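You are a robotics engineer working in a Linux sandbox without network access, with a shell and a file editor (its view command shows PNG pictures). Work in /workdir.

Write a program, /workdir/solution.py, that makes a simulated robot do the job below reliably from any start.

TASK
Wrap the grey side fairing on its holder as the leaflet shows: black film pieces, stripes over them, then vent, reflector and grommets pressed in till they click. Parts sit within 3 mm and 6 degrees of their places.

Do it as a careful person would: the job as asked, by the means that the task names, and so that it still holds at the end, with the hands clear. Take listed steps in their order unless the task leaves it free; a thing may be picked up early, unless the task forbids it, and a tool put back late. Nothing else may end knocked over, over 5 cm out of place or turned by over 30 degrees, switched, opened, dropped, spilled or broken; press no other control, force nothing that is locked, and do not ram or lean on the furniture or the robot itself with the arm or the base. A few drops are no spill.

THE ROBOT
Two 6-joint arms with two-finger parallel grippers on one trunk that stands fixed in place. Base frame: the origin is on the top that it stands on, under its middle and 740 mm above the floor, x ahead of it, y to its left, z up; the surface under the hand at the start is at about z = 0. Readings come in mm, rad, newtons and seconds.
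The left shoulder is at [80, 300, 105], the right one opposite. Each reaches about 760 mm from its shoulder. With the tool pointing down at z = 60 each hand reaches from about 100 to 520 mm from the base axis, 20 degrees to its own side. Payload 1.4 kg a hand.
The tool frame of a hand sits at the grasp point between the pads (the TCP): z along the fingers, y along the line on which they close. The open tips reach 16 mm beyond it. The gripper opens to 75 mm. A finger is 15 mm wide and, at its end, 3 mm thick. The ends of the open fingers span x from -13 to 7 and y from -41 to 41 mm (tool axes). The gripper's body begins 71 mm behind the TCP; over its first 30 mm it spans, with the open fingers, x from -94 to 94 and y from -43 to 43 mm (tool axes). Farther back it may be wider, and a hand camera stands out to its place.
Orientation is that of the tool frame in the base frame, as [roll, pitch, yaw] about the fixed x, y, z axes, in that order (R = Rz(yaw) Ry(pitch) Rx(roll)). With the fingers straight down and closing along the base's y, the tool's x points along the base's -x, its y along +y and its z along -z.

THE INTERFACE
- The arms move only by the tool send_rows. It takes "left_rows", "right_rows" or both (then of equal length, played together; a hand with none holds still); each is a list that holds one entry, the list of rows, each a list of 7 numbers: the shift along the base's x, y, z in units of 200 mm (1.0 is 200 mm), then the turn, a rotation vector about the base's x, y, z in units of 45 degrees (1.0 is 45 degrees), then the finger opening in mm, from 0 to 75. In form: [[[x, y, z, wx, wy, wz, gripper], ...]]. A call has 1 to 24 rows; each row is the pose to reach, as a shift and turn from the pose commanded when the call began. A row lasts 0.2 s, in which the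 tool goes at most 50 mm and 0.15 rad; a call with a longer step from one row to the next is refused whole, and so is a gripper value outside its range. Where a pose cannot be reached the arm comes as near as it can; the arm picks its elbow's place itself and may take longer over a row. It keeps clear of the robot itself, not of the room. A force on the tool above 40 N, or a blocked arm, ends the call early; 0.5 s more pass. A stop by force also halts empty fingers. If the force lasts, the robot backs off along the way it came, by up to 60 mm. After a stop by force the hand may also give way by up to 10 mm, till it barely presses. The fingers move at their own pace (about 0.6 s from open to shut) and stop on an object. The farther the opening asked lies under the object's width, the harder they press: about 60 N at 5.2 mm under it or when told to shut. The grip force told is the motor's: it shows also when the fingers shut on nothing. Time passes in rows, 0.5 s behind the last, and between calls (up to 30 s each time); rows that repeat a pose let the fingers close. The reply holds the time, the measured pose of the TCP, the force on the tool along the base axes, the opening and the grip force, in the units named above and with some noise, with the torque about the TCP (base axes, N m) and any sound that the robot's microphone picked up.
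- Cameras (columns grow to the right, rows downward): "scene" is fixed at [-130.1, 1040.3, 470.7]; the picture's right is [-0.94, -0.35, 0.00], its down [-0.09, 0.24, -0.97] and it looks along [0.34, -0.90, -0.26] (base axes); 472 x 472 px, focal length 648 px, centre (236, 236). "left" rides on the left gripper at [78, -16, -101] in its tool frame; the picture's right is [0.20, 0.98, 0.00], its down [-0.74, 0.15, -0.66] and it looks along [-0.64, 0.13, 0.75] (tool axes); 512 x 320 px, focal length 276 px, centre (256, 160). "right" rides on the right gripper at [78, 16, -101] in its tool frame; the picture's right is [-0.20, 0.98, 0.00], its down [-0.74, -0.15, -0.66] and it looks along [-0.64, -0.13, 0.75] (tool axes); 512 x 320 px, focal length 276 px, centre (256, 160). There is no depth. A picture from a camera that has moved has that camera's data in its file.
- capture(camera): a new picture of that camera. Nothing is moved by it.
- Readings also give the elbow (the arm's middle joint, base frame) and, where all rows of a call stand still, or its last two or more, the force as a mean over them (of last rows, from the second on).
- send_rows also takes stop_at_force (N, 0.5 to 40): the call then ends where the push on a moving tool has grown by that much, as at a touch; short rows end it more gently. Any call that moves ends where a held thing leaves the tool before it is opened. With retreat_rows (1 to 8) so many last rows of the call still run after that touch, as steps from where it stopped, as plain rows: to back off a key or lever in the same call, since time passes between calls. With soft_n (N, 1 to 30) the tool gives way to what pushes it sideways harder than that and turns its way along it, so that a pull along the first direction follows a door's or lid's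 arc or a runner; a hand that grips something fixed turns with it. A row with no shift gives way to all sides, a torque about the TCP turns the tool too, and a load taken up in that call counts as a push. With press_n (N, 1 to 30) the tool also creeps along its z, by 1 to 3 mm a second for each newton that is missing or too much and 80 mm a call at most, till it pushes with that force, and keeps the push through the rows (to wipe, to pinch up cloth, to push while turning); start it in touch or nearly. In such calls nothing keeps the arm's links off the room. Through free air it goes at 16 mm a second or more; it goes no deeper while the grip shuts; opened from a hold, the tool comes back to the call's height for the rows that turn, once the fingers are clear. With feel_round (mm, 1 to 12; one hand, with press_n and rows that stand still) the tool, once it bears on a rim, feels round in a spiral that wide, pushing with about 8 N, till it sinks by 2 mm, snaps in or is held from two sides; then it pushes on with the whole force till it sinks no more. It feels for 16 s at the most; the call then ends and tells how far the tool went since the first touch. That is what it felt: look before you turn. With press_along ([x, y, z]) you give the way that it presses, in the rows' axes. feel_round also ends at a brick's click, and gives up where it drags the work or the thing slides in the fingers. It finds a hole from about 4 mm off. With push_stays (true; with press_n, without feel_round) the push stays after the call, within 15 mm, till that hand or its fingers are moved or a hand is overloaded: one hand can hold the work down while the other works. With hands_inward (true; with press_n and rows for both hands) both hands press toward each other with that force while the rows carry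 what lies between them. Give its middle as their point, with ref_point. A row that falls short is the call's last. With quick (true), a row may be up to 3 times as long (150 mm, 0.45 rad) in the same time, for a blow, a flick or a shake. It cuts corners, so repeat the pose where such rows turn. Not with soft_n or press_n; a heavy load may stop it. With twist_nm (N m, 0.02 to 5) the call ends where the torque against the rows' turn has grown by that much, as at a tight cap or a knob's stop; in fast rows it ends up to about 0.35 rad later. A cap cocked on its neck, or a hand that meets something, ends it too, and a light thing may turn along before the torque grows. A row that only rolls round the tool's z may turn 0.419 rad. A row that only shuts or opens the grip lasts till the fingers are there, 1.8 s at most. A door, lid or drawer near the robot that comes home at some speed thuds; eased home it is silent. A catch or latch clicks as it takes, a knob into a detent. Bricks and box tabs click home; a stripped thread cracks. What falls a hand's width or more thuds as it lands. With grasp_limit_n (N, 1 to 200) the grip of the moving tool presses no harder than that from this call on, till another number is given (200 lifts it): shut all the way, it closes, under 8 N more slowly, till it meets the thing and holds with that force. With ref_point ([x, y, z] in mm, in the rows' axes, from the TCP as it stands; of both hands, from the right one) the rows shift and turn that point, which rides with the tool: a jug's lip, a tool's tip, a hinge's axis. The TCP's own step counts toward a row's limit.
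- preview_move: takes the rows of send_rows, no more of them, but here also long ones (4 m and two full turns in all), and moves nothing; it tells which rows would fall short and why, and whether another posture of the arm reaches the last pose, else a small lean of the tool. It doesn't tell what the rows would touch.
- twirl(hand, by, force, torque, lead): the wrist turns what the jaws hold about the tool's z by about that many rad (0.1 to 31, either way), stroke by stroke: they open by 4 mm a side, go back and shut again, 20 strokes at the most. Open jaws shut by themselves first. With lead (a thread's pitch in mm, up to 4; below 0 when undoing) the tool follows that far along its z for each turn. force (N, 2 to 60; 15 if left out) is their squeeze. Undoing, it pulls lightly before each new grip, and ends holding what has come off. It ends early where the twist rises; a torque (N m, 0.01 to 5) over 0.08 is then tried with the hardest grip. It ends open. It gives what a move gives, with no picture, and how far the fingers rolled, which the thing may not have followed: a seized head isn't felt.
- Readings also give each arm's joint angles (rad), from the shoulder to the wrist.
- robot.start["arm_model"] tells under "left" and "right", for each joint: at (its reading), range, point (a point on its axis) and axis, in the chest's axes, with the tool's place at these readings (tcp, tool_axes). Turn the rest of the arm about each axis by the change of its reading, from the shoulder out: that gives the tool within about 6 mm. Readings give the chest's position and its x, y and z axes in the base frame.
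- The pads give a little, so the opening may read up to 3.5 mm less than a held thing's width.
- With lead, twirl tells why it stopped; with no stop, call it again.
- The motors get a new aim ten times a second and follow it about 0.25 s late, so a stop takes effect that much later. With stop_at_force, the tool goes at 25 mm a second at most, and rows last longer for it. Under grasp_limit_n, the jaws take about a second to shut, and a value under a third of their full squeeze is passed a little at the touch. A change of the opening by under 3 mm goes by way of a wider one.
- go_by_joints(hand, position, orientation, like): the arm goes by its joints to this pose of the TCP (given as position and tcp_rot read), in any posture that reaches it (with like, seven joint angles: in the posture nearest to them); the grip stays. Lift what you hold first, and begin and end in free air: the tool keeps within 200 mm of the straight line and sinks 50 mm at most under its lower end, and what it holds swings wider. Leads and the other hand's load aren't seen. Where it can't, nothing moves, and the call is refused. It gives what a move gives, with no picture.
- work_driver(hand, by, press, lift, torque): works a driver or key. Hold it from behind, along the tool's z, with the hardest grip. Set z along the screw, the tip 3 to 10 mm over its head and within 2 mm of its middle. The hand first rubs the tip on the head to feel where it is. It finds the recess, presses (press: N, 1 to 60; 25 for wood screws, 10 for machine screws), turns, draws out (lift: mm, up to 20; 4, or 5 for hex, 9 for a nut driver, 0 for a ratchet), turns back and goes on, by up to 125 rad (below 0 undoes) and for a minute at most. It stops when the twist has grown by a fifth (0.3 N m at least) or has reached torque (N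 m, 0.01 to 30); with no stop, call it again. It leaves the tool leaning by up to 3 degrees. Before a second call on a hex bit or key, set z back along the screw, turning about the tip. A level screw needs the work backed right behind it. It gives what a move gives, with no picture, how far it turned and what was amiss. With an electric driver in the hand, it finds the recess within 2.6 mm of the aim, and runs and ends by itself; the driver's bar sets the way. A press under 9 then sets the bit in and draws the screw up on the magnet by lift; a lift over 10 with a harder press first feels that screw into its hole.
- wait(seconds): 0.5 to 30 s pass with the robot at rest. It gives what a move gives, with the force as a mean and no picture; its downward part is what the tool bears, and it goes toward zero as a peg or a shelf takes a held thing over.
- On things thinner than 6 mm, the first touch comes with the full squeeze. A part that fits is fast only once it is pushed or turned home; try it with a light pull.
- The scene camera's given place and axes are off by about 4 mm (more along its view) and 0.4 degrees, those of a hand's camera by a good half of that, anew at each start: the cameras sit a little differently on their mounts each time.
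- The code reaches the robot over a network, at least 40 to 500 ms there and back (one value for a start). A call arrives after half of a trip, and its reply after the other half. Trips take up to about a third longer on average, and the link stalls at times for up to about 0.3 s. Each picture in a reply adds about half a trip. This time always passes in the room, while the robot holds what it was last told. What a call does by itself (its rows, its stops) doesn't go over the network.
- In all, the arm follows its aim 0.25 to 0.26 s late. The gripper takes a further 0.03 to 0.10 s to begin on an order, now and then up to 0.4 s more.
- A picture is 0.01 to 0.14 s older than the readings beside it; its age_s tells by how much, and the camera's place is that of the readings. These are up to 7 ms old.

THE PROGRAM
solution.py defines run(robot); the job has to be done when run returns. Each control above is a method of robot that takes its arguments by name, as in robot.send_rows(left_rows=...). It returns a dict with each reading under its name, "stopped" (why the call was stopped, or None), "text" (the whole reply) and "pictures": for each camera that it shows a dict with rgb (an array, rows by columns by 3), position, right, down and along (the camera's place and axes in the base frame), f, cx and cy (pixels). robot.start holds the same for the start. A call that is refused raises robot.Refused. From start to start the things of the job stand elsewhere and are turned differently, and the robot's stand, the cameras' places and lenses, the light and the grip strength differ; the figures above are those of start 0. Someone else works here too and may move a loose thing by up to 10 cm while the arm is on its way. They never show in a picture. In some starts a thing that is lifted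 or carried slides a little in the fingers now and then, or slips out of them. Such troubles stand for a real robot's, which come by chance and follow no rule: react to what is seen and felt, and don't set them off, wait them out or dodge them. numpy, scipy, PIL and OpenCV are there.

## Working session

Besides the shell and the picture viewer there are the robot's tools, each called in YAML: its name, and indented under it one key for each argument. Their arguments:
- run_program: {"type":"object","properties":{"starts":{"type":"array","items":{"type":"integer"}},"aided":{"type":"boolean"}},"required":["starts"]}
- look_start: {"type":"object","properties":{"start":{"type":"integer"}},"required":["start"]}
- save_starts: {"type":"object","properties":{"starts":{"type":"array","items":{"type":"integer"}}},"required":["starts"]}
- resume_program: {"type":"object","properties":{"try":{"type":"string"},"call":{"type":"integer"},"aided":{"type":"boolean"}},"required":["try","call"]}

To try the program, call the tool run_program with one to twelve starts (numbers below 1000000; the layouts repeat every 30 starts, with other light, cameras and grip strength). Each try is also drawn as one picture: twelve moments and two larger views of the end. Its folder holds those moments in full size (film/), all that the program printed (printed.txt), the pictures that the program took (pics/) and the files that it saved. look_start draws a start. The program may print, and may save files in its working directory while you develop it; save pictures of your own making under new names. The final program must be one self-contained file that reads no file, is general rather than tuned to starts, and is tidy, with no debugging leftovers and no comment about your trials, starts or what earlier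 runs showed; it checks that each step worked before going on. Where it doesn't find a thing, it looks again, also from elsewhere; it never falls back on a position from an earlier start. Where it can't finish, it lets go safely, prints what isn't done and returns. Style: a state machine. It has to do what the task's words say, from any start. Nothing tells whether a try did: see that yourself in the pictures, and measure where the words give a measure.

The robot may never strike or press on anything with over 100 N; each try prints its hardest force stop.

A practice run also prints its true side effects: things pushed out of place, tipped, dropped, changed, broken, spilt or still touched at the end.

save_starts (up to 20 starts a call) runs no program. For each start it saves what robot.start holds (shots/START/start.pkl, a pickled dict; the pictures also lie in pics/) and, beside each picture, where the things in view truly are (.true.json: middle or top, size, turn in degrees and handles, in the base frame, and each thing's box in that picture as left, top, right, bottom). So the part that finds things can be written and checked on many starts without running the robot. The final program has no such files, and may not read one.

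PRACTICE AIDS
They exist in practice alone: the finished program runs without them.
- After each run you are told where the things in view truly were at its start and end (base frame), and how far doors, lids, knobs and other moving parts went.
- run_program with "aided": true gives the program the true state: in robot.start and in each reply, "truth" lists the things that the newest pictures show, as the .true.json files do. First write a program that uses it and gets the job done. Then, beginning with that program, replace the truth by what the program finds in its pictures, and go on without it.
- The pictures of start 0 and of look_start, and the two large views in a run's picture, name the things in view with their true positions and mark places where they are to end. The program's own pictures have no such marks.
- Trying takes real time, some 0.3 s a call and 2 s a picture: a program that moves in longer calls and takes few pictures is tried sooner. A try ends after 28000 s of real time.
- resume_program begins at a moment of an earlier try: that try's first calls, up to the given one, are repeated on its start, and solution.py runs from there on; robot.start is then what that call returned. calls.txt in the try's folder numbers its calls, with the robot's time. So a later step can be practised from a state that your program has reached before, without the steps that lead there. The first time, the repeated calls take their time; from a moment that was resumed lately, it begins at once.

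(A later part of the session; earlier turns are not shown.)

```bash
cd /workdir && cat src/e_robot.py
```

```text
# --------------------------------------------------------------------------------- the robot

SHUT, AJAR, WIDE = 0, 8, 75
# Solids that only stand for things that may be there.
VAGUE = ('unknown', 'clutter')
DEAD_BAND = deg(0.2)
STIFFNESS = vec(80, 80, 80, 10, 10, 10)
# How far an arm's errors may go: joint zeros, joint sag per N m, and shift and tilt of base and camera.
ERROR_SPREAD = np.r_[deg([1.5, 2, 3, 3, 3, 4]), deg([0.001, 0.3, 0.4, 1, 1.5, 1]),
                     6, 6, 4, deg([0.6, 0.8, 0.001]), 0.01, 0.01, 0.01, deg([0.25] * 3)]


class Trouble(Exception):
    """A step did not work."""


def camera_pose(picture):
    return frame(vec(*picture['position']), vec(*picture['right']), vec(*picture['along']))


def first_that(costs, works, limit=600):
    """Index of the cheapest candidate for which works(indices) is true, or None."""
    order = np.argsort(costs)[:limit]
    order = order[np.isfinite(costs[order])]
    for begin in range(0, len(order), 24):
        batch = order[begin:begin + 24]
        good = works(batch)
        if good.any():
            return batch[good.argmax()]
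    return None


def shortest_way(stops, free):
    """Some of the stops, from the first to the second, such that free(a, b) holds for each leg; or None."""
    costs = norm(stops[:, None] - stops) ** 2
    checked = functools.lru_cache(None)(lambda a, b: free(stops[a], stops[b]))
    for _ in range(150):
        following = dijkstra(costs, indices=1, return_predecessors=True)[1]
        if following[0] < 0:
            break
        chain = [0]
        while chain[-1] != 1:
            chain.append(following[chain[-1]])
        blocked = [(a, b) for a, b in zip(chain, chain[1:]) if not checked(a, b)]
        for a, b in blocked:
            costs[a, b] = costs[b, a] = np.inf
        if not blocked:
            way = [0]
            while way[-1] != 1:
                way.append(next(b for b in chain[::-1] if checked(way[-1], b)))
            return stops[way]
    return None


def gap(centres, radii, others, other_radii):
    """The least distance between two sets of balls, with some allowance."""
    squares = ((centres ** 2).sum(-1)[..., None] + (others ** 2).sum(-1)[..., None, :]
               - 2 * centres @ np.swapaxes(others, -1, -2))
    return (np.sqrt(np.maximum(squares, 0)) - radii[:, None] - other_radii).min((-1, -2)) - 5


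class Arm:
    """One arm. Joint angles q are always the motors' readings; tool poses are the true ones."""

    def __init__(self, robot, hand, bench):
        self.robot, self.hand, self.bench = robot, hand, bench
        self.errors = np.zeros(len(ERROR_SPREAD))
        self.other = None
        self.load, self.claim, self.heard = np.zeros((0, 4)), [], ''
        self.take_in(robot.start)
        self.aim, self.grip = self.tcp, self.opening
        picture = robot.start['pictures'][hand]
        self.told_mount = self.mount = TIP_TO_TCP @ inv(self.tcp) @ camera_pose(picture)
        self.focal, self.wood = picture['f'], WOOD * np.median(picture['rgb'])
        self.random = np.random.default_rng(0)

    def take_in(self, reply):
        self.reply = reply
        self.tcp = shift(reply[self.hand + '_position'])
        self.tcp[:3, :3] = Rotation.from_euler('xyz', reply[self.hand + '_tcp_rot']).as_matrix()
        self.q = joints_for(self.hand, self.tcp @ inv(TIP_TO_TCP))
        self.opening = reply[self.hand + '_opening']
        self.force = vec(*reply[self.hand + '_ft_force'])

    # Where the arm truly is.

    def _bend(self, q, errors):
        return errors[..., :6] + errors[..., 6:12] * gravity_torques(self.hand, q)

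    def _base(self, errors):
        foot = shift(shoulder(self.hand) * (1, 1, 0))
        return foot @ nudge(errors[..., 12:18]) @ inv(foot)

    def links(self, q, errors=None):
        errors = self.errors if errors is None else errors
        base = self._base(errors)
        return [base @ link for link in link_poses(self.hand, q + self._bend(q, errors))]

    def camera(self, q, errors=None):
        errors = self.errors if errors is None else errors
        return self.links(q, errors)[-1] @ nudge(errors[..., 18:]) @ self.mount

    @property
    def tool(self):
        return self.links(self.q)[-1]

    def solve(self, tool):
        q = bent = joints_for(self.hand, inv(self._base(self.errors)) @ tool)
        for _ in range(3):
            q = bent - self._bend(q, self.errors)
        return q

    # What is in the way.

    def balls(self, q, opening, shape=gripper_balls):
        """Centres and radii of balls that cover the arm, the gripper and what it holds."""
        links = self.links(q)
        hand = np.vstack([shape(self.hand, opening), self.load])
        centres = [apply(links[int(link)], centre)[..., None, :]
                   for link, centre in zip(ARM_BALLS[:, 0], ARM_BALLS[:, 1:4])]
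        return np.concatenate(centres + [apply(links[-1], hand[:, :3])], -2), np.r_[ARM_BALLS[:, 4], hand[:, 3]]

    def room(self, q, opening=None, touching=(), alone=False):
        """How far the arm stays from everything but the named things, for each row of q."""
        opening = self.grip if opening is None else opening
        centres, radii = self.balls(q, opening)
        room = (self.bench.distance(centres, touching) - radii).min(-1)
        centres, radii = self.balls(q, opening, gripper_bulk)
        hand = centres[:, WRIST_BALL:], radii[WRIST_BALL:]
        room = np.minimum(room, gap(*hand, centres[:, :3], radii[:3]))
        room = np.minimum(room, gap(*hand, shoulder(self.hand) - np.outer((25, 60), Z), vec(69, 69)))
        if not alone:
            others, sizes = self.other.balls(np.vstack([self.other.q, *self.other.claim]), self.other.opening,
                                             gripper_bulk)
            room = np.minimum(room, gap(centres, radii, others.reshape(-1, 3), np.tile(sizes, len(others))))
        return np.where(joint_room(q) > 0.012, room, -np.inf)

    def choose(self, tools, costs, margin, opening=None, touching=()):
        """The cheapest of these tool poses that is in reach and free, or None."""
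        q = self.solve(tools)
        slack = joint_room(q)
        costs = np.where(slack > 0.04, costs + np.maximum(0.2 - slack, 0) * 5, np.inf)
        best = first_that(costs, lambda i: self.room(q[i], opening, touching) > margin)
        return None if best is None else tools[best]

    def strain(self, tools, opening, touching=()):
        """What speaks against each tool pose when the other arm is away; inf if it is not possible."""
        q = self.solve(tools)
        slack, room = joint_room(q), np.full(len(q), -np.inf)
        fine = slack > 0.03
        if fine.any():
            room[fine] = self.room(q[fine], opening, touching, alone=True)
        return np.where(room > 1, 12 * np.maximum(0.15 - slack, 0) + np.maximum(4 - room, 0) / 3, np.inf)

    def route(self, goal, opening):
        """Joint angles along a free way to the goal."""
        def leg(a, b):
            return a + spaced(a, b, 0.06)[:, None] * (b - a)

        def free(a, b):
            q = leg(a, b)
            from_ends = np.minimum(norm(q - self.q), norm(q - goal))
            return (self.room(q, opening) > np.minimum(least + 40 * from_ends, 12)).all()

        ends = self.room(np.array([self.q, goal]), opening)
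        least = min(ends[np.isfinite(ends)], default=0) - 1
        if free(self.q, goal):
            return leg(self.q, goal)
        stops = self.q + self.random.uniform(-0.3, 1.3, (900, 1)).clip(0, 1) * (goal - self.q)
        stops += self.random.normal(0, 1, stops.shape) * self.random.uniform(0.04, 0.55, (len(stops), 1))
        way = shortest_way(np.vstack([self.q, goal, stops[self.room(stops, opening) > 14]]), free)
        if way is None:
            raise Trouble(f'the {self.hand} arm finds no free way')
        return np.vstack([leg(a, b) for a, b in zip(way, way[1:])])

    # Moving.

    def send(self, tcps, grip, **options):
        """Plays TCP poses as the motors count them; tells whether all of them were played."""
        rows = []
        for a, b in zip([self.aim, *tcps], tcps):
            length = max(norm(place(b) - place(a)) / 48, norm(rotvec(b @ inv(a))) / 0.145)
            rows.extend(between(a, b, spaced([0], [length], 1)))
        for begin in range(0, len(rows), 24):
            part = np.array(rows[begin:begin + 24])
            steps = np.c_[(place(part) - place(self.aim)) / 200, rotvec(part @ inv(self.aim)) / deg(45),
                          np.full(len(part), np.clip(grip, SHUT, WIDE))]
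            reply = self.robot.send_rows(**{self.hand + '_rows': [steps.tolist()]}, **options)
            self.take_in(reply)
            self.other.take_in(reply)
            self.aim, self.grip = part[-1], grip
            self.heard += str(reply.get('heard', ''))
            if reply['stopped'] or 'out of reach' in reply['text']:
                self.aim = self.tcp
                return False
        return True

    def play(self, path, grip=None, in_air=True, **options):
        """Goes through these joint angles, a row for each, leading each joint by its dead band."""
        if joint_room(path).min() < 0:
            raise Trouble(f'a pose is out of reach of the {self.hand} arm')
        lead, previous = self._lead()
        rows = []
        for q in path:
            lead, previous = np.clip(lead + 3 * (q - previous), -DEAD_BAND, DEAD_BAND), q
            rows.append(q + lead)
        tcps = link_poses(self.hand, np.array(rows))[-1] @ TIP_TO_TCP
        done = self.send(tcps, self.grip if grip is None else grip, **options)
        if done and in_air:
            reached = link_poses(self.hand, self.q + lead)[-1] @ TIP_TO_TCP
            self.aim = between(self.aim, reached, 0.5 if norm(place(reached) - place(self.aim)) < 6 else 1.0)
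        return done

    def _lead(self):
        """How far the command leads the joints now, and where it means them to be."""
        command = joints_for(self.hand, self.aim @ inv(TIP_TO_TCP))
        lead = np.clip(command - self.q, -DEAD_BAND, DEAD_BAND)
        return lead, command - lead

    def follow(self, path, pace=40, rest=0, **options):
        """Goes through these joint angles at pace mm a row, and rests for some rows."""
        path = np.vstack([self._lead()[1], path])
        tcps = link_poses(self.hand, path)[-1] @ TIP_TO_TCP
        steps = np.maximum(norm(np.diff(place(tcps), axis=0)) / pace,
                           norm(rotvec(tcps[1:] @ inv(tcps[:-1]))) / min(0.12, pace / 200))
        clock = np.r_[0, np.cumsum(steps + 1e-6)]
        ticks = np.r_[spaced([0], clock[-1:], 1), np.ones(rest)] * clock[-1]
        return self.play(np.stack([np.interp(ticks, clock, angles) for angles in path.T], 1), **options)

    def glide(self, *tools, **options):
        """Goes in straight lines through the tool poses."""
        return self.follow(self.solve(line_through([self.tool, *tools])), **options)

    def travel(self, tool, grip=None, **options):
        """Goes to the tool pose by a free way."""
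        widest = max(self.opening, self.grip if grip is None else grip)
        if not self.follow(self.route(self.solve(tool), widest), grip=grip, **options):
            raise Trouble(f'the {self.hand} arm was stopped on its way')

    def settle(self, tool, within, tries=4):
        """Corrects the tool's place until it is that near to the pose."""
        for _ in range(tries):
            if norm(place(self.tool) - place(tool)) < within:
                break
            self.glide(tool, pace=5, rest=2)

    def set_grip(self, grip, **options):
        self.send([self.aim] * 2, grip, **options)

    # Looking.

    def view_of(self, picture):
        rgb = picture['rgb'].astype(np.float32)
        wood = wood_colour(rgb)
        self.wood = self.wood if wood is None else wood
        q = joints_for(self.hand, camera_pose(picture) @ inv(self.told_mount))
        view = View(rgb, self.wood, self.focal, self.camera(q))
        view.q, view.tool, view.opening = q, self.links(q)[-1], self.opening
        view.cover([apply(view.tool, p) for p in finger_pieces(self.opening) + [corners(*GRIPPER_BODY)]], 5)
        other = self.other
        view.cover([apply(other.tool, p) for p in finger_pieces(other.opening)], 5)
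        centres, radii = other.balls(other.q, other.opening)
        ball = unit(corners(-np.ones(3), np.ones(3)))
        ball = 1.1 * np.vstack([ball, np.eye(3), -np.eye(3)])
        view.cover([c + r * ball for c, r in zip(centres, radii) if r > 10], 2)
        return view

    def snap(self):
        return self.view_of(self.robot.capture(camera=self.hand)['pictures'][self.hand])

    def hides(self, points, eyes):
        """Which points this arm hides from each of the eyes."""
        centres, radii = self.balls(self.q, self.opening)
        sight = (eyes[:, None] - points)[:, :, None]
        off = centres - points[:, None]
        along = np.clip((off * sight).sum(-1) / (sight ** 2).sum(-1), 0, 1)
        return (norm(off - along[..., None] * sight) < radii + 4).any(-1)

    def viewpoint(self, points, distance, toward, grip, wrist=(0, 0), stiffness=0.3):
        """A free tool pose from which the camera, looking about toward, sees the points best."""
        target = points.mean(0)
        away, around = (a[7:] for a in grid(deg([0, 10, 20, 32, 45]), deg(np.arange(0, 360, 45))))
        axes = frame(np.zeros(3), vec(0.3, 0.9, 0.1), toward) @ turn(Z, around) @ turn(X, away)
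        eyes = target - distance * axes[:, :3, 2]
        hidden = self.bench.hides(points, eyes[:, None], VAGUE) | self.other.hides(points, eyes)
        which, roll, scale, row = grid(np.flatnonzero(hidden.mean(1) < 0.5), deg(np.arange(0, 360, 15)),
                                       (1, 0.87, 0.75, 1.2), (65, 110))
        ray = frame(np.zeros(3), X, np.c_[0 * row, row - HEIGHT / 2, 0 * row + self.focal])
        eyes = target + scale[:, None] * (eyes[which] - target)
        cameras = shift(eyes) @ axes[which] @ turn(Z, roll) @ inv(ray)
        blank = View(np.zeros((1, 1, 3)), WOOD, self.focal, self.mount)
        blank.cover(finger_pieces(grip) + [corners(*GRIPPER_BODY)], 10)
        tools = cameras @ inv(self.mount)
        missed = (hidden[which] | ~blank.shows(apply(inv(tools), points), 20)).mean(1)
        q = joints_for(self.hand, tools)
        costs = (8 * missed + away[which] / deg(20) + 6 * abs(scale - 1)
                 + stiffness * (2 * abs(q[:, 4] - wrist[0]) + abs(q[:, 5] - wrist[1])))
        return self.choose(tools, np.where(missed < 0.5, costs, np.inf), 12, grip)

    def look_at(self, points, distance, toward, grip=WIDE, **options):
        """Goes to such a viewpoint and takes a picture; None if there is none."""
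        tool = self.viewpoint(points, distance, toward, grip, **options)
        if tool is None:
            return None
        self.travel(tool, grip, rest=2)
        return self.snap()

    # Pressing.

    def fingertips_on(self, points, normal):
        """Free tool poses that set the shut fingertips on these points of a surface, or None."""
        lean, around, roll = grid(deg([0, 15, 30, 45]), deg(np.arange(0, 360, 30)), deg(np.arange(0, 360, 20)))
        attitude = frame(np.zeros(3), X, -normal) @ turn(Z, around) @ turn(Y, -lean) @ turn(Z, roll)
        outer = points[np.unique(np.r_[points[:, :2].argmin(0), points[:, :2].argmax(0)])]
        q = self.solve(shift(np.vstack([outer + 3 * normal, outer + 22 * normal]))[:, None] @ attitude)
        slack = joint_room(q).min(0)
        costs = lean / deg(15) + 5 * np.maximum(0.3 - slack, 0) + 0.15 * norm(q[0] - self.q)

        def works(chosen):
            room = self.room(q[:, chosen].reshape(-1, 6), SHUT, ('fairing', 'clutter'))
            return room.reshape(len(q), -1).min(0) > 5

        best = first_that(np.where(slack > 0.11, costs, np.inf), works)
        return None if best is None else shift(points) @ attitude[best]

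    def push(self, force, rows=3):
        """Pushes with this force on what the tool touches; with no force, just stops pushing."""
        return self.play(np.tile(self.q + self.give(self.q, force), (rows, 1)), in_air=False)

    def give(self, q, force):
        """How far the command must lie beyond the joint angles for the fingertips to exert the force."""
        links = self.links(q)
        levers = [np.cross(link[..., :3, :3] @ axis, place(links[-1]) - place(link))
                  for link, axis in zip(links, JOINT_AXES)]
        return np.stack(levers, -1).swapaxes(-1, -2) @ force / 1000 / STIFFNESS

    def pecks(self, tools, normal, force):
        """For each tool pose on a surface, the joint angles above it, in touch, and pressing."""
        above, touching = (self.solve(shift(height * normal) @ tools) for height in (8, 2))
        return above, touching, touching + self.give(touching, -force * normal)

    def lag(self):
        """How far the fingertips are held back from where the command would bring them."""
        return place(self.links(self._lead()[1])[-1]) - place(self.tool)


class Bench:
    """What stands on the bench, as far as it is known."""

    def __init__(self):
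        self.solids = {'bench': Solid([(0, 0, 1, 0)]), 'pole': Solid.box((-200, -60, 0), (55, 60, 900)),
                       'unknown': Solid([(0, 0, 1, 125)]), 'clutter': Solid([(0, 0, 1, 24)]),
                       'back': Solid([(-0.92, 0, 0.39, -480)])}

    def distance(self, points, but=()):
        return np.min([solid.distance(points) for name, solid in self.solids.items() if name not in but], 0)

    def hides(self, points, eye, but=()):
        return np.any([solid.hides(points, eye) for name, solid in self.solids.items() if name not in but], 0)

    def blank_out(self, view, level):
        """Covers in the view what stands above the level, and the arms' feet."""
        pixels = np.dstack(np.meshgrid(np.arange(2, WIDTH, 4), np.arange(2, HEIGHT, 4)))
        hidden = self.hides(view.on_level(pixels, level), view.eye, VAGUE)
        view.covered |= cv2.dilate(np.kron(hidden, np.ones((4, 4))).astype(np.uint8), np.ones((5, 5)))
        view.cover([shoulder(hand) + corners((-45, -105, -105), (45, 105, -100)) for hand in SIDE], 3)
        return view

    def set_fairing(self, pose):
        """Enters the fairing and the fixtures round its holder."""
        for name, solid in (('fairing', FAIRING), ('holder', Solid.box((-148, -94, 0), (148, 94, 20))),
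                            ('board', Solid.box((-156, 129, 0), (134, 185, 16))),
                            ('back', Solid([(0, -0.87, 0.5, -213)])),
                            ('rack', Solid.box((458, -75, 0), (600, 210, 20))),
                            ('panels', Solid.box((472, -5, 0), (600, 155, 125))),
                            ('rolls', Solid.box((250, 300, 0), (700, 500, 450)))):
            self.solids[name] = solid.at(pose)

    def set_block(self, hand, pose):
        self.solids[hand + ' block'] = Solid.box((-84, -105, 0), (84, 105, 71)).at(pose)


class Calibration:
    """Finds the errors of both arms, and where the fairing is, from all fits to the fairing."""

    def __init__(self, arms):
        self.arms, self.sightings, self.fairing = arms, {arm: [] for arm in arms}, None

    def add(self, arm, view, fit):
        noise = np.diag(np.r_[[0.6] * 3, [deg(0.2)] * 3] ** 2)
        trust = np.linalg.cholesky(np.linalg.inv(np.linalg.inv(fit.info + 1e-4 * np.eye(6)) + noise)).T
        self.sightings[arm].append((view.q, inv(fit.pose) @ view.camera, trust))
        if self.fairing is None:
            self.fairing = frame(place(fit.pose) * (1, 1, 0), fit.pose[:3, 0], Z)
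        for _ in range(3):
            self._improve()

    def _improve(self):
        size = len(ERROR_SPREAD)
        spread = np.r_[ERROR_SPREAD, ERROR_SPREAD, 100, 100, 0.5]
        state = np.r_[self.arms[0].errors, self.arms[1].errors, 0, 0, 0] / spread
        normal, pull = np.eye(len(state)), -state
        for k, arm in enumerate(self.arms):
            if not self.sightings[arm]:
                continue
            q, seen, trust = map(np.array, zip(*self.sightings[arm]))
            own = np.r_[k * size + np.arange(size), -3, -2, -1]
            trials = (state[own] + 1e-4 * np.eye(size + 4, size + 3, -1))[:, None] * spread[own]
            fairing = self.fairing @ self._slide(trials[..., size:])
            misses = step_of(seen @ inv(arm.camera(q, trials[..., :size])) @ fairing)
            misses = np.einsum('nij,tnj->tni', trust, misses)
            misses = (misses / np.sqrt(1 + norm(misses[0]) / 8)[:, None]).reshape(len(trials), -1)
            slopes = (misses[1:] - misses[0]) / 1e-4
            normal[np.ix_(own, own)] += slopes @ slopes.T
            pull[own] -= slopes @ misses[0]
        state = (state + np.linalg.solve(normal, pull)) * spread
        self.arms[0].errors, self.arms[1].errors = state[:size], state[size:-3]
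        self.fairing = self.fairing @ self._slide(state[-3:])

    @staticmethod
    def _slide(step):
        return shift(step * (1, 1, 0)) @ turn(Z, step[..., 2])
```

```bash
cd /workdir && cat src/f_find.py src/g_cell.py src/j_job.py
```

```text
# ---------------------------------------------------------------------------- finding things

FREE = vec(30, 30, 30, 0.15, 0.15, 0.15)
NEARLY_KNOWN = vec(3, 3, 2, 0.015, 0.015, 0.015)


def step_up(value, level, width):
    return np.clip((value - level) / width + 0.5, 0, 1)


def whiteness(light, warm, red):
    return 2 * step_up(light, 0.75, 0.3) * step_up(-np.hypot(warm, red), -0.22, 0.12) - 1


def finger_edges(view, pose):
    pieces = finger_pieces(view.opening)
    edges = Edges.outline(pieces, [FINGER_EDGE] * len(pieces), view, pose)
    return edges[edges.points[:, 2] > -50]


def fairing_edges(view, pose, done):
    """The edges that the fairing shows when the things in done are on it."""
    eye = apply(inv(pose), view.eye)
    rim, foot = Edges.polygon(RIM, GREY, 4), Edges.polygon(FOOT, GREY, 4)
    several = [rim[rim.facing(eye) < 0], foot[foot.facing(eye) > 0.1]]
    wrapped = {film.facet for film in FILMS if film.name in done}
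    for name, facet in FACETS.items():
        if name not in wrapped:
            several.append(Edges.line(facet[-1], facet[0], CREASE, 4))
            if not wrapped:
                several.append(Edges.line(facet[0], facet[1], CREASE, 4))
    for film in FILMS[:4]:
        if film.name in done:
            edges = Edges.polygon(film.outline, DARK, 4).at(done[film.name])
            several.append(edges[edges.points[:, 2] > 41])
    openings = [Edges.circle(hole, 5.4, WOODEN) for k, hole in enumerate(LUG_HOLES) if f'grommet {k + 1}' not in done]
    if 'vent' not in done:
        openings += [Edges.polygon(SLOT, DARK, 3), Edges.circle(REFLECTOR_HOLE, 3.3, DARK)]
    edges = Edges.join(several + [e[e.facing(eye) > -0.1] for e in openings])
    return edges[~FAIRING.hides(edges.points, eye)]


def fit_fairing(view, guess, done, spread=FREE, reaches=(10, 7, 5, 3, 2, 2)):
    """The fairing's pose in the view, or None."""
    fit = Fit([view], lambda v, pose: fairing_edges(v, pose, done), guess, spread, reaches)
    return fit if fit.found >= 45 and fit.share > 0.62 else None


def spot_fairing(view, low, high):
    """Looks for the grey fairing on its wooden holder in this area."""
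    pose, score = match_plan(view, 28, low, high, lambda light, warm, red: 1 - 2 * step_up(warm, 0.22, 0.15),
                             [(TRAY * 1.1, -0.6), (FOOT, 1)], deg(np.arange(-120, -59, 5)))
    return fit_fairing(view, pose, (), reaches=(16, 12, 10, 7, 5, 3, 2, 2)) if score > 0.3 else None


def fit_block(view, guess, films, spread=FREE, reaches=(10, 7, 5, 3, 2, 2)):
    """The pose of a liner block that bears these films, or None."""
    border = Edges.polygon(LINER, BRIGHT, 4)
    several = []
    for film in films:
        low, high = film.span(-83 - film.on_liner[0, 3]) + film.on_liner[1, 3]
        border = border[(border.points[:, 0] > -80) | (abs(border.points[:, 1] - (low + high) / 2) > (high - low) / 2 + 3)]
        edges = Edges.polygon(film.outline, film.kind, 3).at(film.on_liner)
        several.append(edges[edges.points[:, 0] > -80])
    edges = Edges.join([border] + several)
    fit = Fit([view], lambda v, pose: edges, guess, spread, reaches)
    return fit if fit.found >= 50 and fit.share > 0.7 else None


def spot_block(view, films, low, high):
    """Looks for a liner block that bears these films in this area."""
    pattern = [(LINER * 1.22, -0.7), (LINER, 1)] + [(apply(f.on_liner, f.outline), -1) for f in films]
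    pose, score = match_plan(view, 70, low, high, whiteness, pattern, deg(np.arange(-60, 61, 4)))
    return fit_block(view, pose, films, reaches=(14, 10, 7, 5, 3, 2, 2)) if score > 0.3 else None


def fit_film(view, edges, guess, reaches=(12, 9, 6, 4, 3, 2)):
    """The pose on its facet of a film with these edges, or None."""
    fit = Fit([view], lambda v, pose: edges, guess, (8, 6, 0.01, 1e-4, 1e-4, 0.08), reaches)
    return fit if fit.found >= 15 and fit.share > 0.5 else None


def part_colours(view):
    """For each pixel, how much it looks like black plastic, and how much like the reflector's lens."""
    light, warm, red = view.colours()
    return (step_up(-light, -0.5, 0.14) * step_up(-warm, -0.33, 0.14),
            step_up(warm, 0.88, 0.2) * step_up(-red / np.maximum(warm, 0.1), -0.615, 0.04))


def spot_parts(view):
    """Blobs that may be loose parts: for each its place, its kind and how unlike that kind it is."""
    spots = []
    black, orange = part_colours(view)
    blocked = cv2.dilate(view.covered, np.ones((3, 3)), borderValue=1)
    for mask, kinds in ((black, ((VENT, 70, 30), (GROMMET, 22, 19))), (orange, ((REFLECTOR, 23, 20),))):
        mask = cv2.morphologyEx(((mask > 0.5) & (view.covered == 0)).astype(np.uint8), cv2.MORPH_OPEN, np.ones((3, 3)))
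        for outline in cv2.findContours(mask, cv2.RETR_EXTERNAL, cv2.CHAIN_APPROX_NONE)[0]:
            centre, size, _ = cv2.minAreaRect(outline)
            point = view.on_level(vec(*centre) + 0.5, 11)
            size = (np.sort(size)[::-1] + 1) * view.depth(point) / view.focal
            doubt, kind = min(((abs(np.log(size / usual)).sum(), kind) for kind, *usual in kinds), key=lambda k: k[0])
            doubt += 0.25 * blocked[outline[:, 0, 1], outline[:, 0, 0]].any()
            if doubt < 1.1 and view.depth(point) < 520:
                spots.append((point, kind, doubt))
    return spots


def match_part(view, part, near, attitudes, reach):
    """For each attitude of the part: how well it matches within reach of a point, and on which ray."""
    scale = 1.2 * view.focal / view.depth(near)
    half, wander = int(part.radius / 1.2) + 4, int(reach / 1.2)
    cells = np.arange(-half - wander, half + wander + 1)
    centre = view.project(near)
    black, orange = part_colours(view)
    evidence = (2 * np.dstack([black, orange, np.maximum(black, orange * part.lens)]) - 1) * (view.covered == 0)[..., None]
    evidence[[0, -1]] = evidence[:, [0, -1]] = 0
    patch = sample(evidence.astype(np.float32), centre + scale * np.dstack(np.meshgrid(cells, cells)))
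    scores, rays = [], []
    for attitude in attitudes:
        pose, drawing = shift(near) @ attitude @ shift(-part.middle), np.zeros((6 * half + 3,) * 2 + (3,), np.float32)
        paints = [(piece, (1, 0, 0)) for piece in part.pieces]
        if part.lens:
            paints = (paints[:-1] + [(part.pieces[-1], (0, 1, 0))])[::1 if apply(inv(pose), view.eye)[2] > 0 else -1]
        for piece, paint in paints:
            fill(drawing, 3 * ((view.project(apply(pose, piece)) - centre) / scale + half + 0.5), paint)
        kernel = cv2.resize(drawing, None, fx=1 / 3, fy=1 / 3, interpolation=cv2.INTER_AREA)
        inside = kernel.sum(-1)
        kernel[..., 2] = inside - cv2.dilate(inside, np.ones((3, 3)), iterations=3)
        _, score, _, spot = cv2.minMaxLoc(cv2.matchTemplate(patch, kernel / abs(kernel).sum(), cv2.TM_CCORR))
        scores.append(score)
        rays.append(view.ray(centre + scale * (vec(*spot) - wander)))
    return np.array(scores), np.array(rays)


def fit_jointly(views, part, pose, tilt):
    """Fits the part in views whose cameras may each be a little off."""
    views = [copy.copy(view) for view in views]
    for _ in range(2):
        for view in views:
            alone = Fit([view], part.edges, pose, (4, 4, 4, 1e-4, 1e-4, 1e-4), (8, 5, 3))
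            view.camera = shift(place(pose) - place(alone.pose)) @ view.camera
        fit = Fit(views, part.edges, pose, (2, 2, 2, tilt, tilt, 0.1), (4, 3, 2))
        pose = fit.pose
    return fit


def recognise(views, part, near):
    """The pose of such a part near a point, from views in different directions, or None."""
    def match(attitudes, reach):
        scores, rays = map(np.array, zip(*(match_part(view, part, near, attitudes, reach) for view in views)))
        across = np.eye(3) - rays[..., None] * rays[..., None, :]
        pull = sum(a @ view.eye for a, view in zip(across, views)) + 0.01 * near
        return scores.mean(0), np.linalg.solve(across.sum(0) + 0.01 * np.eye(3), pull[..., None])[..., 0]

    scores, middles = match(part.attitudes[::3], 24)
    near = middles[scores.argmax()]
    scores, middles = match(part.attitudes, 8)
    upright = part.attitudes[:, 2, 2] > 0.99
    best = (0.55, None)
    for k in [*np.argsort(-scores * upright)[:1 + 2 * (not part.round)], *np.argsort(-scores * ~upright)[:5]]:
        if scores[k] > 0.45:
            pose = shift(middles[k]) @ part.attitudes[k] @ shift(-part.middle)
            fit = fit_jointly(views, part, pose, 0.02 if upright[k] else 0.15)
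            best = max(best, (fit.share + 0.06 * upright[k], fit.pose), key=lambda b: b[0])
    return best[1]


def fit_part(view, part, guess, spread, reaches=(12, 9, 6, 4, 3, 2)):
    """The part's pose in the view, or None."""
    fit = Fit([view], part.edges, guess, spread, reaches)
    return fit if fit.found >= 14 and fit.share > 0.55 else None


# ------------------------------------------------------------------------- the bench as a whole

class Cell:
    """The robot at its bench, and what it knows of the things there."""

    def __init__(self, robot):
        self.bench = Bench()
        self.arms = {hand: Arm(robot, hand, self.bench) for hand in SIDE}
        left, right = self.arms.values()
        left.other, right.other = right, left
        self.calibration = Calibration([left, right])
        self.blocks = {}
        self.done = {}
        self.search = Search(self)

    @property
    def fairing(self):
        return self.calibration.fairing

    def park(self, arm):
        side = SIDE[arm.hand]
        x, y, z = grid([330, 290], [380, 440], [210, 250])
        tools = frame(np.c_[x, side * y, z], -X, vec(0.55, 0.15 * side, -0.82))
        tool = arm.choose(tools, np.arange(len(tools), dtype=float), 15)
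        if tool is None:
            raise Trouble(f'the {arm.hand} arm finds no place to wait')
        if norm(place(tool) - place(arm.tool)) > 10:
            arm.travel(tool)

    def sight_fairing(self, arm, view, search=False):
        """Fits the fairing in the view and calibrates with it; gives the fit or None."""
        fit = None if self.fairing is None else fit_fairing(view, self.fairing, self.done)
        if fit is None and search:
            fit = spot_fairing(view, (100, -420), (520, 320))
        if fit is not None:
            self.calibration.add(arm, view, fit)
            self.bench.set_fairing(self.fairing)
        return fit

    def find_fairing(self, arm):
        for y in (-50, -190, 90, -50):
            guess = shift([300, y, 0]) @ turn(Z, deg(-90)) if self.fairing is None else self.fairing
            view = arm.look_at(apply(guess, RIM + 2 * Z), 390, vec(0.45, -0.3 * SIDE[arm.hand] + y / 1000, -0.85),
                               AJAR)
            if view is not None and self.sight_fairing(arm, view, search=True):
                return
        raise Trouble('the fairing is not to be seen')

    def calibrate(self, arm):
        """Finds the camera's true mount from the fingers, and the arm's errors from views of the fairing."""
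        side = SIDE[arm.hand]
        views = [arm.view_of(arm.robot.start['pictures'][arm.hand])]
        views[0].opening = arm.robot.start[arm.hand + '_opening']
        self.find_fairing(arm)
        for toward, wrist in (((0.5, -0.3, -0.8), (0, 0)), ((0.1, -0.5, -0.85), (-0.4, 0.8)),
                              ((0.6, -0.1, -0.8), (0.6, -0.2)), ((0.7, -0.55, -0.5), (0, -1.2)),
                              ((0.2, -0.8, -0.55), (-0.6, 1.5)), ((0.5, -0.6, -0.6), (-0.7, -0.4)),
                              ((0.3, -0.2, -0.9), (0.3, 0.6)), ((0.6, -0.4, -0.7), (0.3, -0.7))):
            view = arm.look_at(apply(self.fairing, RIM + 2 * Z), 280, vec(*toward) * (1, side, 1), AJAR,
                               wrist=side * vec(*wrist), stiffness=1.5)
            if view is not None and self.sight_fairing(arm, view, search=True):
                views.append(view)
        if len(views) < 5:
            raise Trouble(f'the {arm.hand} camera sees the fairing too badly')
        for view in views:
            view.camera = arm.told_mount
            view.covered[:] = 0
        fit = Fit(views, finger_edges, np.eye(4), (2, 2, 2, 1e-4, 1e-4, 1e-4), (9, 6, 4, 2, 2))
        arm.mount = inv(fit.pose) @ arm.told_mount

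    def films_on(self, hand):
        return [film for film in FILMS if film.hand == hand and film.name not in self.done]

    def set_block(self, hand, pose):
        self.blocks[hand] = pose
        self.bench.set_block(hand, pose)

    def find_block(self, arm):
        side = SIDE[arm.hand]
        around = self.blocks.get(arm.hand, shift(place(self.fairing) + (115, 320 * side, 0)))
        for aside, toward in (((0, 0, 0), (0.5, 0, -0.85)), ((-70, -60 * side, 0), (0.3, -0.2 * side, -0.9)),
                              ((0, 90 * side, 0), (0.6, 0.1 * side, -0.8))):
            view = arm.look_at(apply(around, LINER + 3 * Z) + aside, 300, vec(*toward))
            fit = view and spot_block(view, self.films_on(arm.hand), place(around) - 220, place(around) + 220)
            if fit:
                middle = apply(fit.pose, 70 * Z)
                self.set_block(arm.hand, frame(middle * (1, 1, 0), fit.pose[:3, 0], Z))
                return
        raise Trouble(f'the {arm.hand} liner block is not to be seen')

    def survey(self):
        for arm in self.arms.values():
            up = shift(75 * Z) @ arm.tool
            outward = unit(np.cross(Z, place(up) - shoulder(arm.hand)))
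            arm.glide(frame(place(up), up[:3, 0], apply(turn(outward, deg(-20)), -Z)))
        self.park(self.arms['right'])
        for arm in self.arms.values():
            self.calibrate(arm)
            self.park(arm)
        for arm in self.arms.values():
            self.find_block(arm)
            self.park(arm)
        del self.bench.solids['unknown']


# ----------------------------------------------------------------------------------- the job

class Job:
    """The state machine. A state is a method that returns the next state."""

    def __init__(self, robot):
        self.cell = Cell(robot)
        self.queue = ([FilmWork(self.cell, film) for film in FILMS]
                      + [PartWork(self.cell, part) for part in PARTS for _ in part.places])
        self.state = self.survey

    def survey(self):
        self.cell.survey()
        return self.next_piece

    def next_piece(self):
        self.work = self.queue.pop(0) if self.queue else None
        return self.finish if self.work is None else self.work.begin

    def finish(self):
        for arm in self.cell.arms.values():
            self.cell.park(arm)
        self.queue = None

    def step(self):
        self.state = self.state() or self.next_piece

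    def run(self):
        while self.queue is not None:
            self.step()


def run(robot):
    Job(robot).run()
```

```bash
cd /workdir && cat src/h_film.py; cat x_land.py t_chain.py
```

```text
# ------------------------------------------------------------------------------ sticking films

PITCHES, ROLLS = grid(deg(np.arange(15, 71, 5)), deg([0, -14, 14]))
PINCH_OPENING = 44
# A film is peeled along this slope (ahead and up, for each mm of its length).
PEEL = vec(0.66, 0, 0.94)
# The fingertips pinch a tab this far before the block's edge, on which it hinges.
HINGE = 8
# A film's far end touches down beyond its place by this share of its length, and trails back.
TRAIL = 0.08
SLANT = 20
PRESS = 6
# The stations of the holding hand.
PINCHING, STARTED, PEELED, RAISED, HANGING, SINKING, LANDED, LOW = range(8)


def pinch_poses(side, skew, pitches, rolls):
    """The tool on a tab, in the film's axes: its pads slope down toward the film by the pitch."""
    return turn(X, rolls) @ turn(Y, pitches) @ turn(Z, skew) @ frame(np.zeros(3), side * Y, X)


def cheapest_chain(costs, change):
    """Picks a column in each row of costs; change[i, j] is the price of going from column i to j."""
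    total, choices = costs[0], []
    for row in costs[1:]:
        options = total[:, None] + change
        choices.append(options.argmin(0))
        total = options.min(0) + row
    chain = [total.argmin()]
    for choice in reversed(choices):
        chain.append(choice[chain[-1]])
    return total.min(), chain[::-1]


class FilmWork:
    """The states that take one film from its liner to the fairing. Each returns the next state."""

    def __init__(self, cell, film):
        self.cell, self.film, self.name = cell, film, film.name
        self.holder = cell.arms[film.hand]
        self.helper = self.holder.other
        self.edge = self.side = self.skew = self.pitches = self.rolls = self.failed_edge = None
        self.aim, self.lying, self.landings = film.target, film.target, 0

    def begin(self):
        return self.approach

    # Planning.

    def height(self, pitch, share=None):
        """How high the tab is held: lowest, or at a share of the way from landed to hanging free."""
        lowest = 4 + 10 * np.sin(pitch)
        landed = max(lowest, 0.22 * self.film.free)
        return lowest if share is None else landed + share * (self.film.droop(pitch)[-1, 2] - landed)

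    def over_facet(self, pitch, share=None):
        """How the hold is shifted at that height when the film's far end rests in its place."""
        film, height = self.film, self.height(pitch, share)
        return vec(film.free * (1 + TRAIL * (share or 0)) - film.droop(pitch, height)[-1, 1], 0, height)

    def stations(self, edge, pitches):
        """The hold on the film at each station, for each pitch.

        A wide film is peeled aslant, beginning at one edge, or it would lift its block.
        """
        film = self.film
        hold = shift(film.hold(edge))
        tab = self.cell.blocks[film.hand] @ film.on_liner @ hold
        slant = edge * deg((20 if film.broad else SLANT * film.wide) + 10 * (self.failed_edge is not None))
        roll = slant * (0.68 if np.allclose(film.hold(1), film.hold(-1), atol=8) else 1.25)
        slope = apply(turn(Z, -slant), PEEL)
        pinch = tab @ shift(HINGE * ((1 - np.cos(pitches))[..., None] * X + np.sin(pitches)[..., None] * Z))
        peel = [tab @ shift(way * slope) @ turn(X, roll) for way in (26, film.free + 12)]
        peel.append(tab @ shift((film.free + 12) * slope + 16 * Z))
        lay = [self.cell.fairing @ self.aim @ hold @ shift([self.over_facet(pitch, share) + up * Z for pitch in pitches])
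               for share, up in ((1, 16), (0.5, 0), (0, 0), (None, 0))]
        return np.array(np.broadcast_arrays(pinch, *peel, *lay))

    def plan(self):
        """Chooses how the tab is pinched, and how the fingers lean at each station."""
        arm = self.holder
        liking = abs(PITCHES - deg(37)) / deg([10, 100, 100, 100, 60, 60, 20, 20])[:, None]
        liking[PINCHING, PITCHES < deg(24)] = np.inf
        liking += vec(2.5, 2, 0.7, 0.2, 0.7, 1.5, 2.5, 1)[:, None] * (ROLLS != 0)
        change = 2 * (PITCHES[:, None] - PITCHES) ** 2 + 2 * (ROLLS[:, None] - ROLLS) ** 2
        best = (np.inf, None)
        for skew, edge, side in itertools.product(deg(sorted(range(-50, 51, 10), key=abs)),
                                                  (1, -1)[:1 + self.film.wide], (1, -1)):
            price = (skew / deg(25)) ** 2 + 0.5 * (edge < 0) + 3 * (edge == self.failed_edge)
            if price > best[0]:
                continue
            tools = self.stations(edge, PITCHES) @ pinch_poses(side, skew, PITCHES, ROLLS)
            costs = liking + arm.strain(tools.reshape(-1, 4, 4), SHUT).reshape(liking.shape)
            for back in (0, 30):
                costs[PINCHING] += arm.strain(tools[PINCHING] @ shift(-back * Z), PINCH_OPENING)
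            cost, chain = cheapest_chain(costs, change)
            if cost + price < best[0]:
                best = cost + price, (edge, side, skew, PITCHES[chain], ROLLS[chain])
        if best[1] is None:
            raise Trouble(f'the {arm.hand} arm cannot bring the {self.name} to its place')
        self.edge, self.side, self.skew, self.pitches, self.rolls = best[1]

    @property
    def grasps(self):
        return pinch_poses(self.side, self.skew, self.pitches, self.rolls)

    def tools(self):
        return self.stations(self.edge, self.pitches).diagonal().transpose(2, 0, 1) @ self.grasps

    def landing(self):
        """Tool poses from hanging to landed, along which the film keeps its natural bend."""
        shares = vec(1, 0.96, 0.88, 0.76, 0.6, 0.4, 0.2, 0)
        pitches, rolls = (np.interp(shares, (0, 0.5, 1), angles[[LANDED, SINKING, HANGING]])
                          for angles in (self.pitches, self.rolls))
        holds = shift(self.film.hold(self.edge) + list(map(self.over_facet, pitches, shares)))
        tools = self.cell.fairing @ self.aim @ holds @ pinch_poses(self.side, self.skew, pitches, rolls)
        return [self.tools()[HANGING], *tools]

    # Taking the film.

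    def approach(self):
        """Brings the open fingers before the tab, and makes sure where it is."""
        arm, cell = self.holder, self.cell
        cell.park(self.helper)
        for _ in range(3):
            self.plan()
            arm.travel(self.tools()[PINCHING] @ shift(-30 * Z), PINCH_OPENING, rest=2)
            fit = fit_block(arm.snap(), cell.blocks[arm.hand], cell.films_on(arm.hand), NEARLY_KNOWN * 2)
            if fit is not None:
                cell.set_block(arm.hand, fit.pose)
                return self.peel
            cell.find_block(arm)
        raise Trouble(f'the {self.name} is not to be seen on its liner')

    def peel(self):
        arm, tools = self.holder, self.tools()
        arm.glide(tools[PINCHING] @ shift(-22 * Z), tools[PINCHING], pace=8, rest=2)
        arm.settle(tools[PINCHING], 1.5)
        arm.set_grip(6)
        arm.set_grip(SHUT)
        way = line_through(tools[:RAISED + 1])
        for part in np.split(way, [3, 6, 9, 12]):
            arm.follow(arm.solve(part), pace=6 if len(part) <= 3 else 10, in_air=False)
            if norm(arm.lag()) > 40:
                self.failed_edge = self.edge
                arm.glide(tools[PINCHING], pace=4, in_air=False)
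                arm.set_grip(PINCH_OPENING)
                arm.glide(tools[PINCHING] @ shift(-30 * Z), pace=8)
                raise Trouble(f'the {self.name} does not come off its liner')
        view = arm.snap()
        points = apply(self.cell.blocks[arm.hand] @ self.film.on_liner, self.film.spots(5, 4))
        points = points[view.shows(points)]
        if len(points) > 5 and (whiteness(*view.colours(view.project(points))) > 0).mean() < 0.15:
            raise Trouble(f'the {self.name} is still on its liner')
        return self.carry

    def carry(self):
        arm = self.holder
        _, ahead, down = self.film.droop(self.pitches[RAISED]).T
        arm.load = np.c_[apply(inv(self.grasps[RAISED]), np.c_[ahead, 0 * ahead, -down]), np.full(len(ahead), 8)]
        try:
            arm.travel(self.tools()[HANGING], pace=25, rest=4)
        finally:
            arm.load = np.zeros((0, 4))
        return self.land

    # Putting it in its place.

    def land(self):
        """Lays the film's far end on the fairing."""
        arm, way = self.holder, self.landing()
        if not arm.glide(*way, pace=7, rest=2, in_air=False):
            raise Trouble(f'the {self.name} was not laid down')
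        self.lying = self.film.target
        self.landings += 1
        return self.align

    def edges(self, station=None):
        """The film's edges that are near the fairing when the tab is at the station, or let go."""
        edges = Edges.polygon(self.film.outline, self.film.kind, 2)
        if station is None:
            return edges
        height = self.height(self.pitches[station], 0 if station == LANDED else None)
        along, ahead, down = self.film.droop(self.pitches[station], height).T
        x = edges.points[:, 0].copy()
        edges.points[:, 0] = along[-1] - ahead[-1] + np.interp(x, along, ahead)
        edges.points[:, 2] = np.maximum(height - np.interp(x, along, down), 0)
        return edges[(edges.points[:, 2] < 6) & (x > self.film.held + 8)]

    def measure(self, view, edges):
        """Sees where the film lies in the fairing's frame; tells whether it was found."""
        fairing = fit_fairing(view, self.cell.fairing, self.cell.done, reaches=(7, 5, 3, 2, 2))
        if fairing is None:
            return False
        fits = [fit_film(view, edges, fairing.pose @ self.lying @ shift(offset))
                for offset in ((0, 0, 0), (9, 0, 0), (-9, 0, 0), (0, 5, 0), (0, -5, 0))]
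        fit = max(filter(None, fits), key=lambda fit: fit.found, default=None)
        if fit:
            self.lying = inv(fairing.pose) @ fit.pose
        return bool(fit)

    def watch(self, arm, station=None):
        """Measures the film with an arm's camera."""
        target, edges = self.cell.fairing @ self.film.target, self.edges(station)
        points = apply(target, edges.points[::5] + 2 * Z)
        inward = vec(0, -SIDE[arm.hand], 0)
        for aside in (0.3 * X, 0.7 * X, -0.2 * X, 0.3 * X + 0.5 * inward):
            view = arm.look_at(points, 195, 0.35 * inward + aside - target[:3, 2])
            if view is not None and self.measure(view, edges):
                return
        raise Trouble(f'the {self.name} is not to be seen on the fairing')

    def misfit(self):
        """How far the film's worst corner lies from its place."""
        return norm(apply(self.lying, self.film.outline) - apply(self.film.target, self.film.outline)).max()

    def align(self):
        """The helper sees where the film has landed, and the aim is corrected by that."""
        self.watch(self.helper, LANDED)
        if self.misfit() < 1.3 + 0.15 * self.landings:
            return self.tack
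        if self.landings > 11:
            raise Trouble(f'the {self.name} does not come to its place')
        wanted = self.film.target @ inv(self.lying) @ self.aim
        self.lift()
        self.aim = between(self.aim, wanted, 1.0 if self.landings == 1 or self.misfit() > 5 else 0.6)
        self.holder.glide(self.tools()[HANGING], pace=6, rest=4)
        return self.land

    def lift(self):
        """The glue clings where the film has landed, so it is lifted off for a better landing."""
        arm, way = self.holder, self.landing()[::-1]
        if arm.room(arm.solve(np.array(way)), touching=tuple(self.cell.bench.solids)[1:]).min() < 0:
            self.cell.park(self.helper)
        arm.glide(*way, pace=10)

    # Sticking it down.

    def fingertips_on(self, arm, spots):
        """Free tool poses that set the shut fingertips on these spots of the film, or None."""
        lying = self.cell.fairing @ self.lying
        return arm.fingertips_on(apply(lying, spots), lying[:3, 2])

    def dab(self, arm, tools):
        """Presses the film down at each of the tool poses, and stays pressing at the last."""
        normal = (self.cell.fairing @ self.lying)[:3, 2]
        arm.travel(shift(20 * normal) @ tools[0], SHUT)
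        arm.glide(shift(10 * normal) @ tools[0], pace=8, rest=1)
        above, touching, pressing = arm.pecks(tools, normal, PRESS)
        rows = np.stack([above, touching, pressing, pressing, touching, above], 1).reshape(-1, 6)
        if not arm.play(rows[:-2], in_air=False) or -arm.lag() @ normal < 3:
            raise Trouble(f'the {self.name} was not pressed down')

    def lift_off(self, arm, tool):
        normal = (self.cell.fairing @ self.lying)[:3, 2]
        arm.glide(tool, shift(22 * normal) @ tool, pace=10, rest=1)

    def tack(self):
        """The helper pins the film's far end down while the holder lowers the rest and lets go."""
        film, holder = self.film, self.holder
        normal = (self.cell.fairing @ film.target)[:3, 2]
        holder.claim = [holder.solve(self.tools()[LOW])]
        xs = film.length / 2 - np.arange(8, max(0.3 * film.free, 18), 9)
        spots = np.c_[xs, [np.mean(film.span(x)) for x in xs], 0 * xs]
        tools = next((t for n in range(len(xs), 0, -1)
                      if (t := self.fingertips_on(self.helper, spots[:n])) is not None), None)
        holder.claim = []
        if tools is None:
            raise Trouble(f'the {self.helper.hand} arm cannot reach the {self.name}')
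        self.dab(self.helper, tools)
        landed, low = self.tools()[LANDED:]
        low = shift(place(holder.tool) - place(landed) + 2 * normal) @ low
        holder.glide(low, pace=4, rest=1, in_air=False)
        holder.set_grip(AJAR)
        holder.glide(shift(5 * normal) @ low @ shift(-30 * Z), pace=8)
        self.lift_off(self.helper, tools[-1])
        return self.smooth

    def smooth(self):
        """Presses all of the film down, from its far end to its tab."""
        waiting, arm = [self.film.spots(SPACING, 4.5)[::-1]], self.helper
        while waiting:
            spots = waiting.pop(0)
            for arm in (arm, arm.other):
                self.cell.park(arm.other)
                tools = self.fingertips_on(arm, spots)
                if tools is not None:
                    self.dab(arm, tools)
                    self.lift_off(arm, tools[-1])
                    break
            else:
                if len(spots) < 2:
                    raise Trouble(f'neither arm can press the {self.name} down')
                waiting[:0] = np.array_split(spots, 2)
        self.watch(arm)
        self.cell.done[self.name] = self.lying
        return None


SPACING = 11

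@dev
def run(robot):
    global SLANT,TRAIL,SPACING
    job=make_job(robot); v=variant()%3
    SLANT,TRAIL,SPACING=0,0.0,30
    job.queue=[job.queue[i] for i in ((0,5),(1,4),(2,3))[v]]
    def tool_at(s,share,dx=0,dy=0):
        if share is None: return s.tools()[LOW]
        p,r=(np.interp(share,(0,.5,1),a[[LANDED,SINKING,HANGING]]) for a in (s.pitches,s.rolls))
        return s.cell.fairing@s.aim@shift(s.film.hold(s.edge)+s.over_facet(p,share)+(dx,dy,0))@pinch_poses(s.side,s.skew,p,r)
    def shot(s,tag,share):
        s.helper.snap()
        p=s.pitches[LOW] if share is None else np.interp(share,(0,.5,1),s.pitches[[LANDED,SINKING,HANGING]])
        log('SHOT',s.name.split()[0],tag,share,'%.3f'%p,'%.1f'%s.height(p,share),'holder',apply(inv(s.cell.fairing@s.film.target@shift(s.film.hold(s.edge))),place(s.holder.tool)),'lag',s.holder.lag()@(s.cell.fairing@s.film.target)[:3,:3])
    def land(s):
        arm,hp=s.holder,s.helper
        shares=[.7,.6,.5,.4,.3,.2,.1,0]
        down=[s.tools()[HANGING]]+[tool_at(s,x) for x in (1,.96,.88,.78)]
        arm.claim=[arm.solve(t) for t in (down[0],tool_at(s,.5),tool_at(s,0),s.tools()[LOW])]
        target=s.cell.fairing@s.film.target
        p=s.pitches[SINKING]; h=s.height(p,.55); along,ahead,dn=s.film.droop(p,h).T
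        pts=Edges.polygon(s.film.outline,DARK,12).points; up=pts.copy()
        up[:,0]=along[-1]-ahead[-1]+np.interp(pts[:,0],along,ahead); up[:,2]=h-np.interp(pts[:,0],along,dn)
        keep=pts[:,0]>s.film.held+8
        arm.glide(*down,tool_at(s,.7),pace=8,rest=2,in_air=False)
        view=hp.look_at(apply(target,np.vstack([pts[keep&(pts[:,0]>0)],up[keep]])+2*Z),200,0.45*-target[:3,0]+0.15*X-target[:3,2])
        arm.claim=[]
        log('view',None if view is None else apply(inv(target),view.eye))
        for tag in 'ABC':
            if tag!='A':
                arm.glide(*[tool_at(s,x) for x in (.2,.4,.6,.78)],*down[::-1],pace=12,rest=3)
                arm.glide(*down,pace=8,in_air=False)
            for k,x in enumerate(shares):
                arm.glide(tool_at(s,x,0,(-1)**k*2.5*(tag=='B')),pace=5,rest=2,in_air=False); shot(s,tag,x)
        arm.glide(s.tools()[LOW],pace=4,rest=2,in_air=False); shot(s,'L',None)
        normal=target[:3,2]; low=s.tools()[LOW]
        arm.set_grip(AJAR); shot(s,'O',None)
        arm.glide(shift(5*normal)@low@shift(-30*Z),pace=8,rest=2); shot(s,'R',None)
        try: s.watch(hp)
        except Trouble: log('not seen')
        return s.smooth
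    FilmWork.land=land; land.__name__='land'
    w=FilmWork.watch
    def watch_(s,a,st=None):
        try: w(s,a,st)
        except Trouble: log('not seen')
    FilmWork.watch=watch_
    drive(job)
import sys,re,time
from core import *
from ck import job,view,rec
np.set_printoptions(precision=1,suppress=True,linewidth=200)
def bend(film,state,points):
    x,y,heading,lean,*slopes=state
    ends=film.droop(0.0)[:,0]
    back,up=(np.r_[np.cumsum((np.diff(ends)*f(slopes))[::-1])[::-1],0] for f in (np.cos,np.sin))
    u=points[:,0]; height=np.interp(u,ends,up)
    bent=np.c_[np.maximum(u,ends[-1])-np.interp(u,ends,back),points[:,1]+lean*height,height]
    return apply(shift([x,y,0])@turn(Z,heading),bent)
def fit_bent(v,film,target,guess,prior,centre,reaches):
    flat=Edges.polygon(film.outline,FINGER_EDGE if film.wide else film.kind,2); flat=flat[flat.points[:,0]>film.held]
    state=guess.copy()
    for reach in reaches:
        p,a,o=(apply(target,bend(film,state,flat.points+d)) for d in (0,0.3*flat.along,0.3*flat.outward))
        shown=v.shows(p)
        if shown.sum()<5: return state,0,0,None
        e=Edges(p,unit(a-p),unit(o-p),flat.kinds)[shown]
        normal,misses,found=search_edges(v,e,reach); px=v.project(e.points)
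        slopes=np.stack([((v.project(apply(target,bend(film,state+d,flat.points[shown])))-px)*normal).sum(1)/1e-3 for d in 1e-3*np.eye(len(state))],1)
        step=np.zeros(len(state))
        for scale in (reach/2,reach/3,reach/5,reach/5):
            w=found/(1+((misses-slopes@step)/scale)**2)/max(1.0,reach/2)**2
            info=(slopes.T*w)@slopes
            step=np.linalg.solve(info+prior,slopes.T@(w*misses)-prior@(state-centre))
        state=state+step
    return state,int((found&(abs(misses-slopes@step)<1)).sum()),len(found),np.linalg.inv(info+prior)
def measure(v,film,target,pitch,height,hold,last=None,flat=False):
    line=film.droop(pitch,height); d=np.diff(line,axis=0); s=np.arctan2(d[:,2],d[:,1]).clip(0)*(not flat); links=np.diff(line[:,0])
    centre=np.r_[0,0,0,0,s]
    prior=np.diag(1/np.r_[10,15,0.2,0.05,np.where(s>0.02,0.09,0.02)]**2); prior[4,4]=1/0.04**2
    g=np.r_[0,0,0,0,links*np.cos(s)]/2.5; prior=prior+np.outer(g,g)
    starts=[centre+np.r_[dx,-hold[0]*a,a,0,0*s]+np.r_[hold[1]*a,0,0,0,0*s] for dx in (0,-7,7) for a in np.arange(-21,22,7)/film.free]
    if last is not None: starts=[np.r_[last[:4],s]]
    best=max((fit_bent(v,film,target,g0,prior,centre,(10,7,5,3,2,2)) for g0 in starts),key=lambda r:r[1])
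    if last is not None and best[1]<0.7*best[2]: return measure(v,film,target,pitch,height,hold,None,flat)
    return best
if __name__=='__main__':
  for run in sys.argv[1:]:
    R=rec(run); last=None; name0=None
    for l in open(f'runs/{run}/log.txt'):
        m=re.match(r'\[(\d+)\] SHOT (\w+) (\w) (\S+) (\S+) (\S+) holder \[(.*?)\]',l)
        if not m: continue
        call,name,tag,share,pitch,h,hp=m.groups(); call=int(call); hp=np.array(hp.split(),float)
        if name!=name0: J=job(run,call); last=None; name0=name; w=J.work; film=w.film; hold=film.hold(w.edge); print('==',run,name,'hold',hold[:2])
        v=view(J,R,call)
        ff=fit_fairing(v,J.cell.fairing,J.cell.done,reaches=(7,5,3,2,2))
        if ff is not None: F=ff.pose
        elif last is None: F=J.cell.fairing
        st,found,seen,cov=measure(v,film,F@film.target,float(pitch),float(h),hold,last,tag=='R'); last=st
        tip=vec(film.length/2,np.mean(film.span(film.length/2-1)),0); b=bend(film,st,np.array([tip,hold]))
        if tag in 'LOR' or share in ('0.7','0.6','0.5','0.4','0.3','0.2','0.1','0'):
            print(tag,share[:3].ljust(3),'F' if ff else '-',f'{found}/{seen}','tip',(b[0]-tip)[:2],'tab-holder',b[1]-hold-hp,'hy %.1f'%hp[1],'hd %.1f lean %.1f'%tuple(np.degrees(st[2:4])),np.degrees(st[4:]).round().astype(int))
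```

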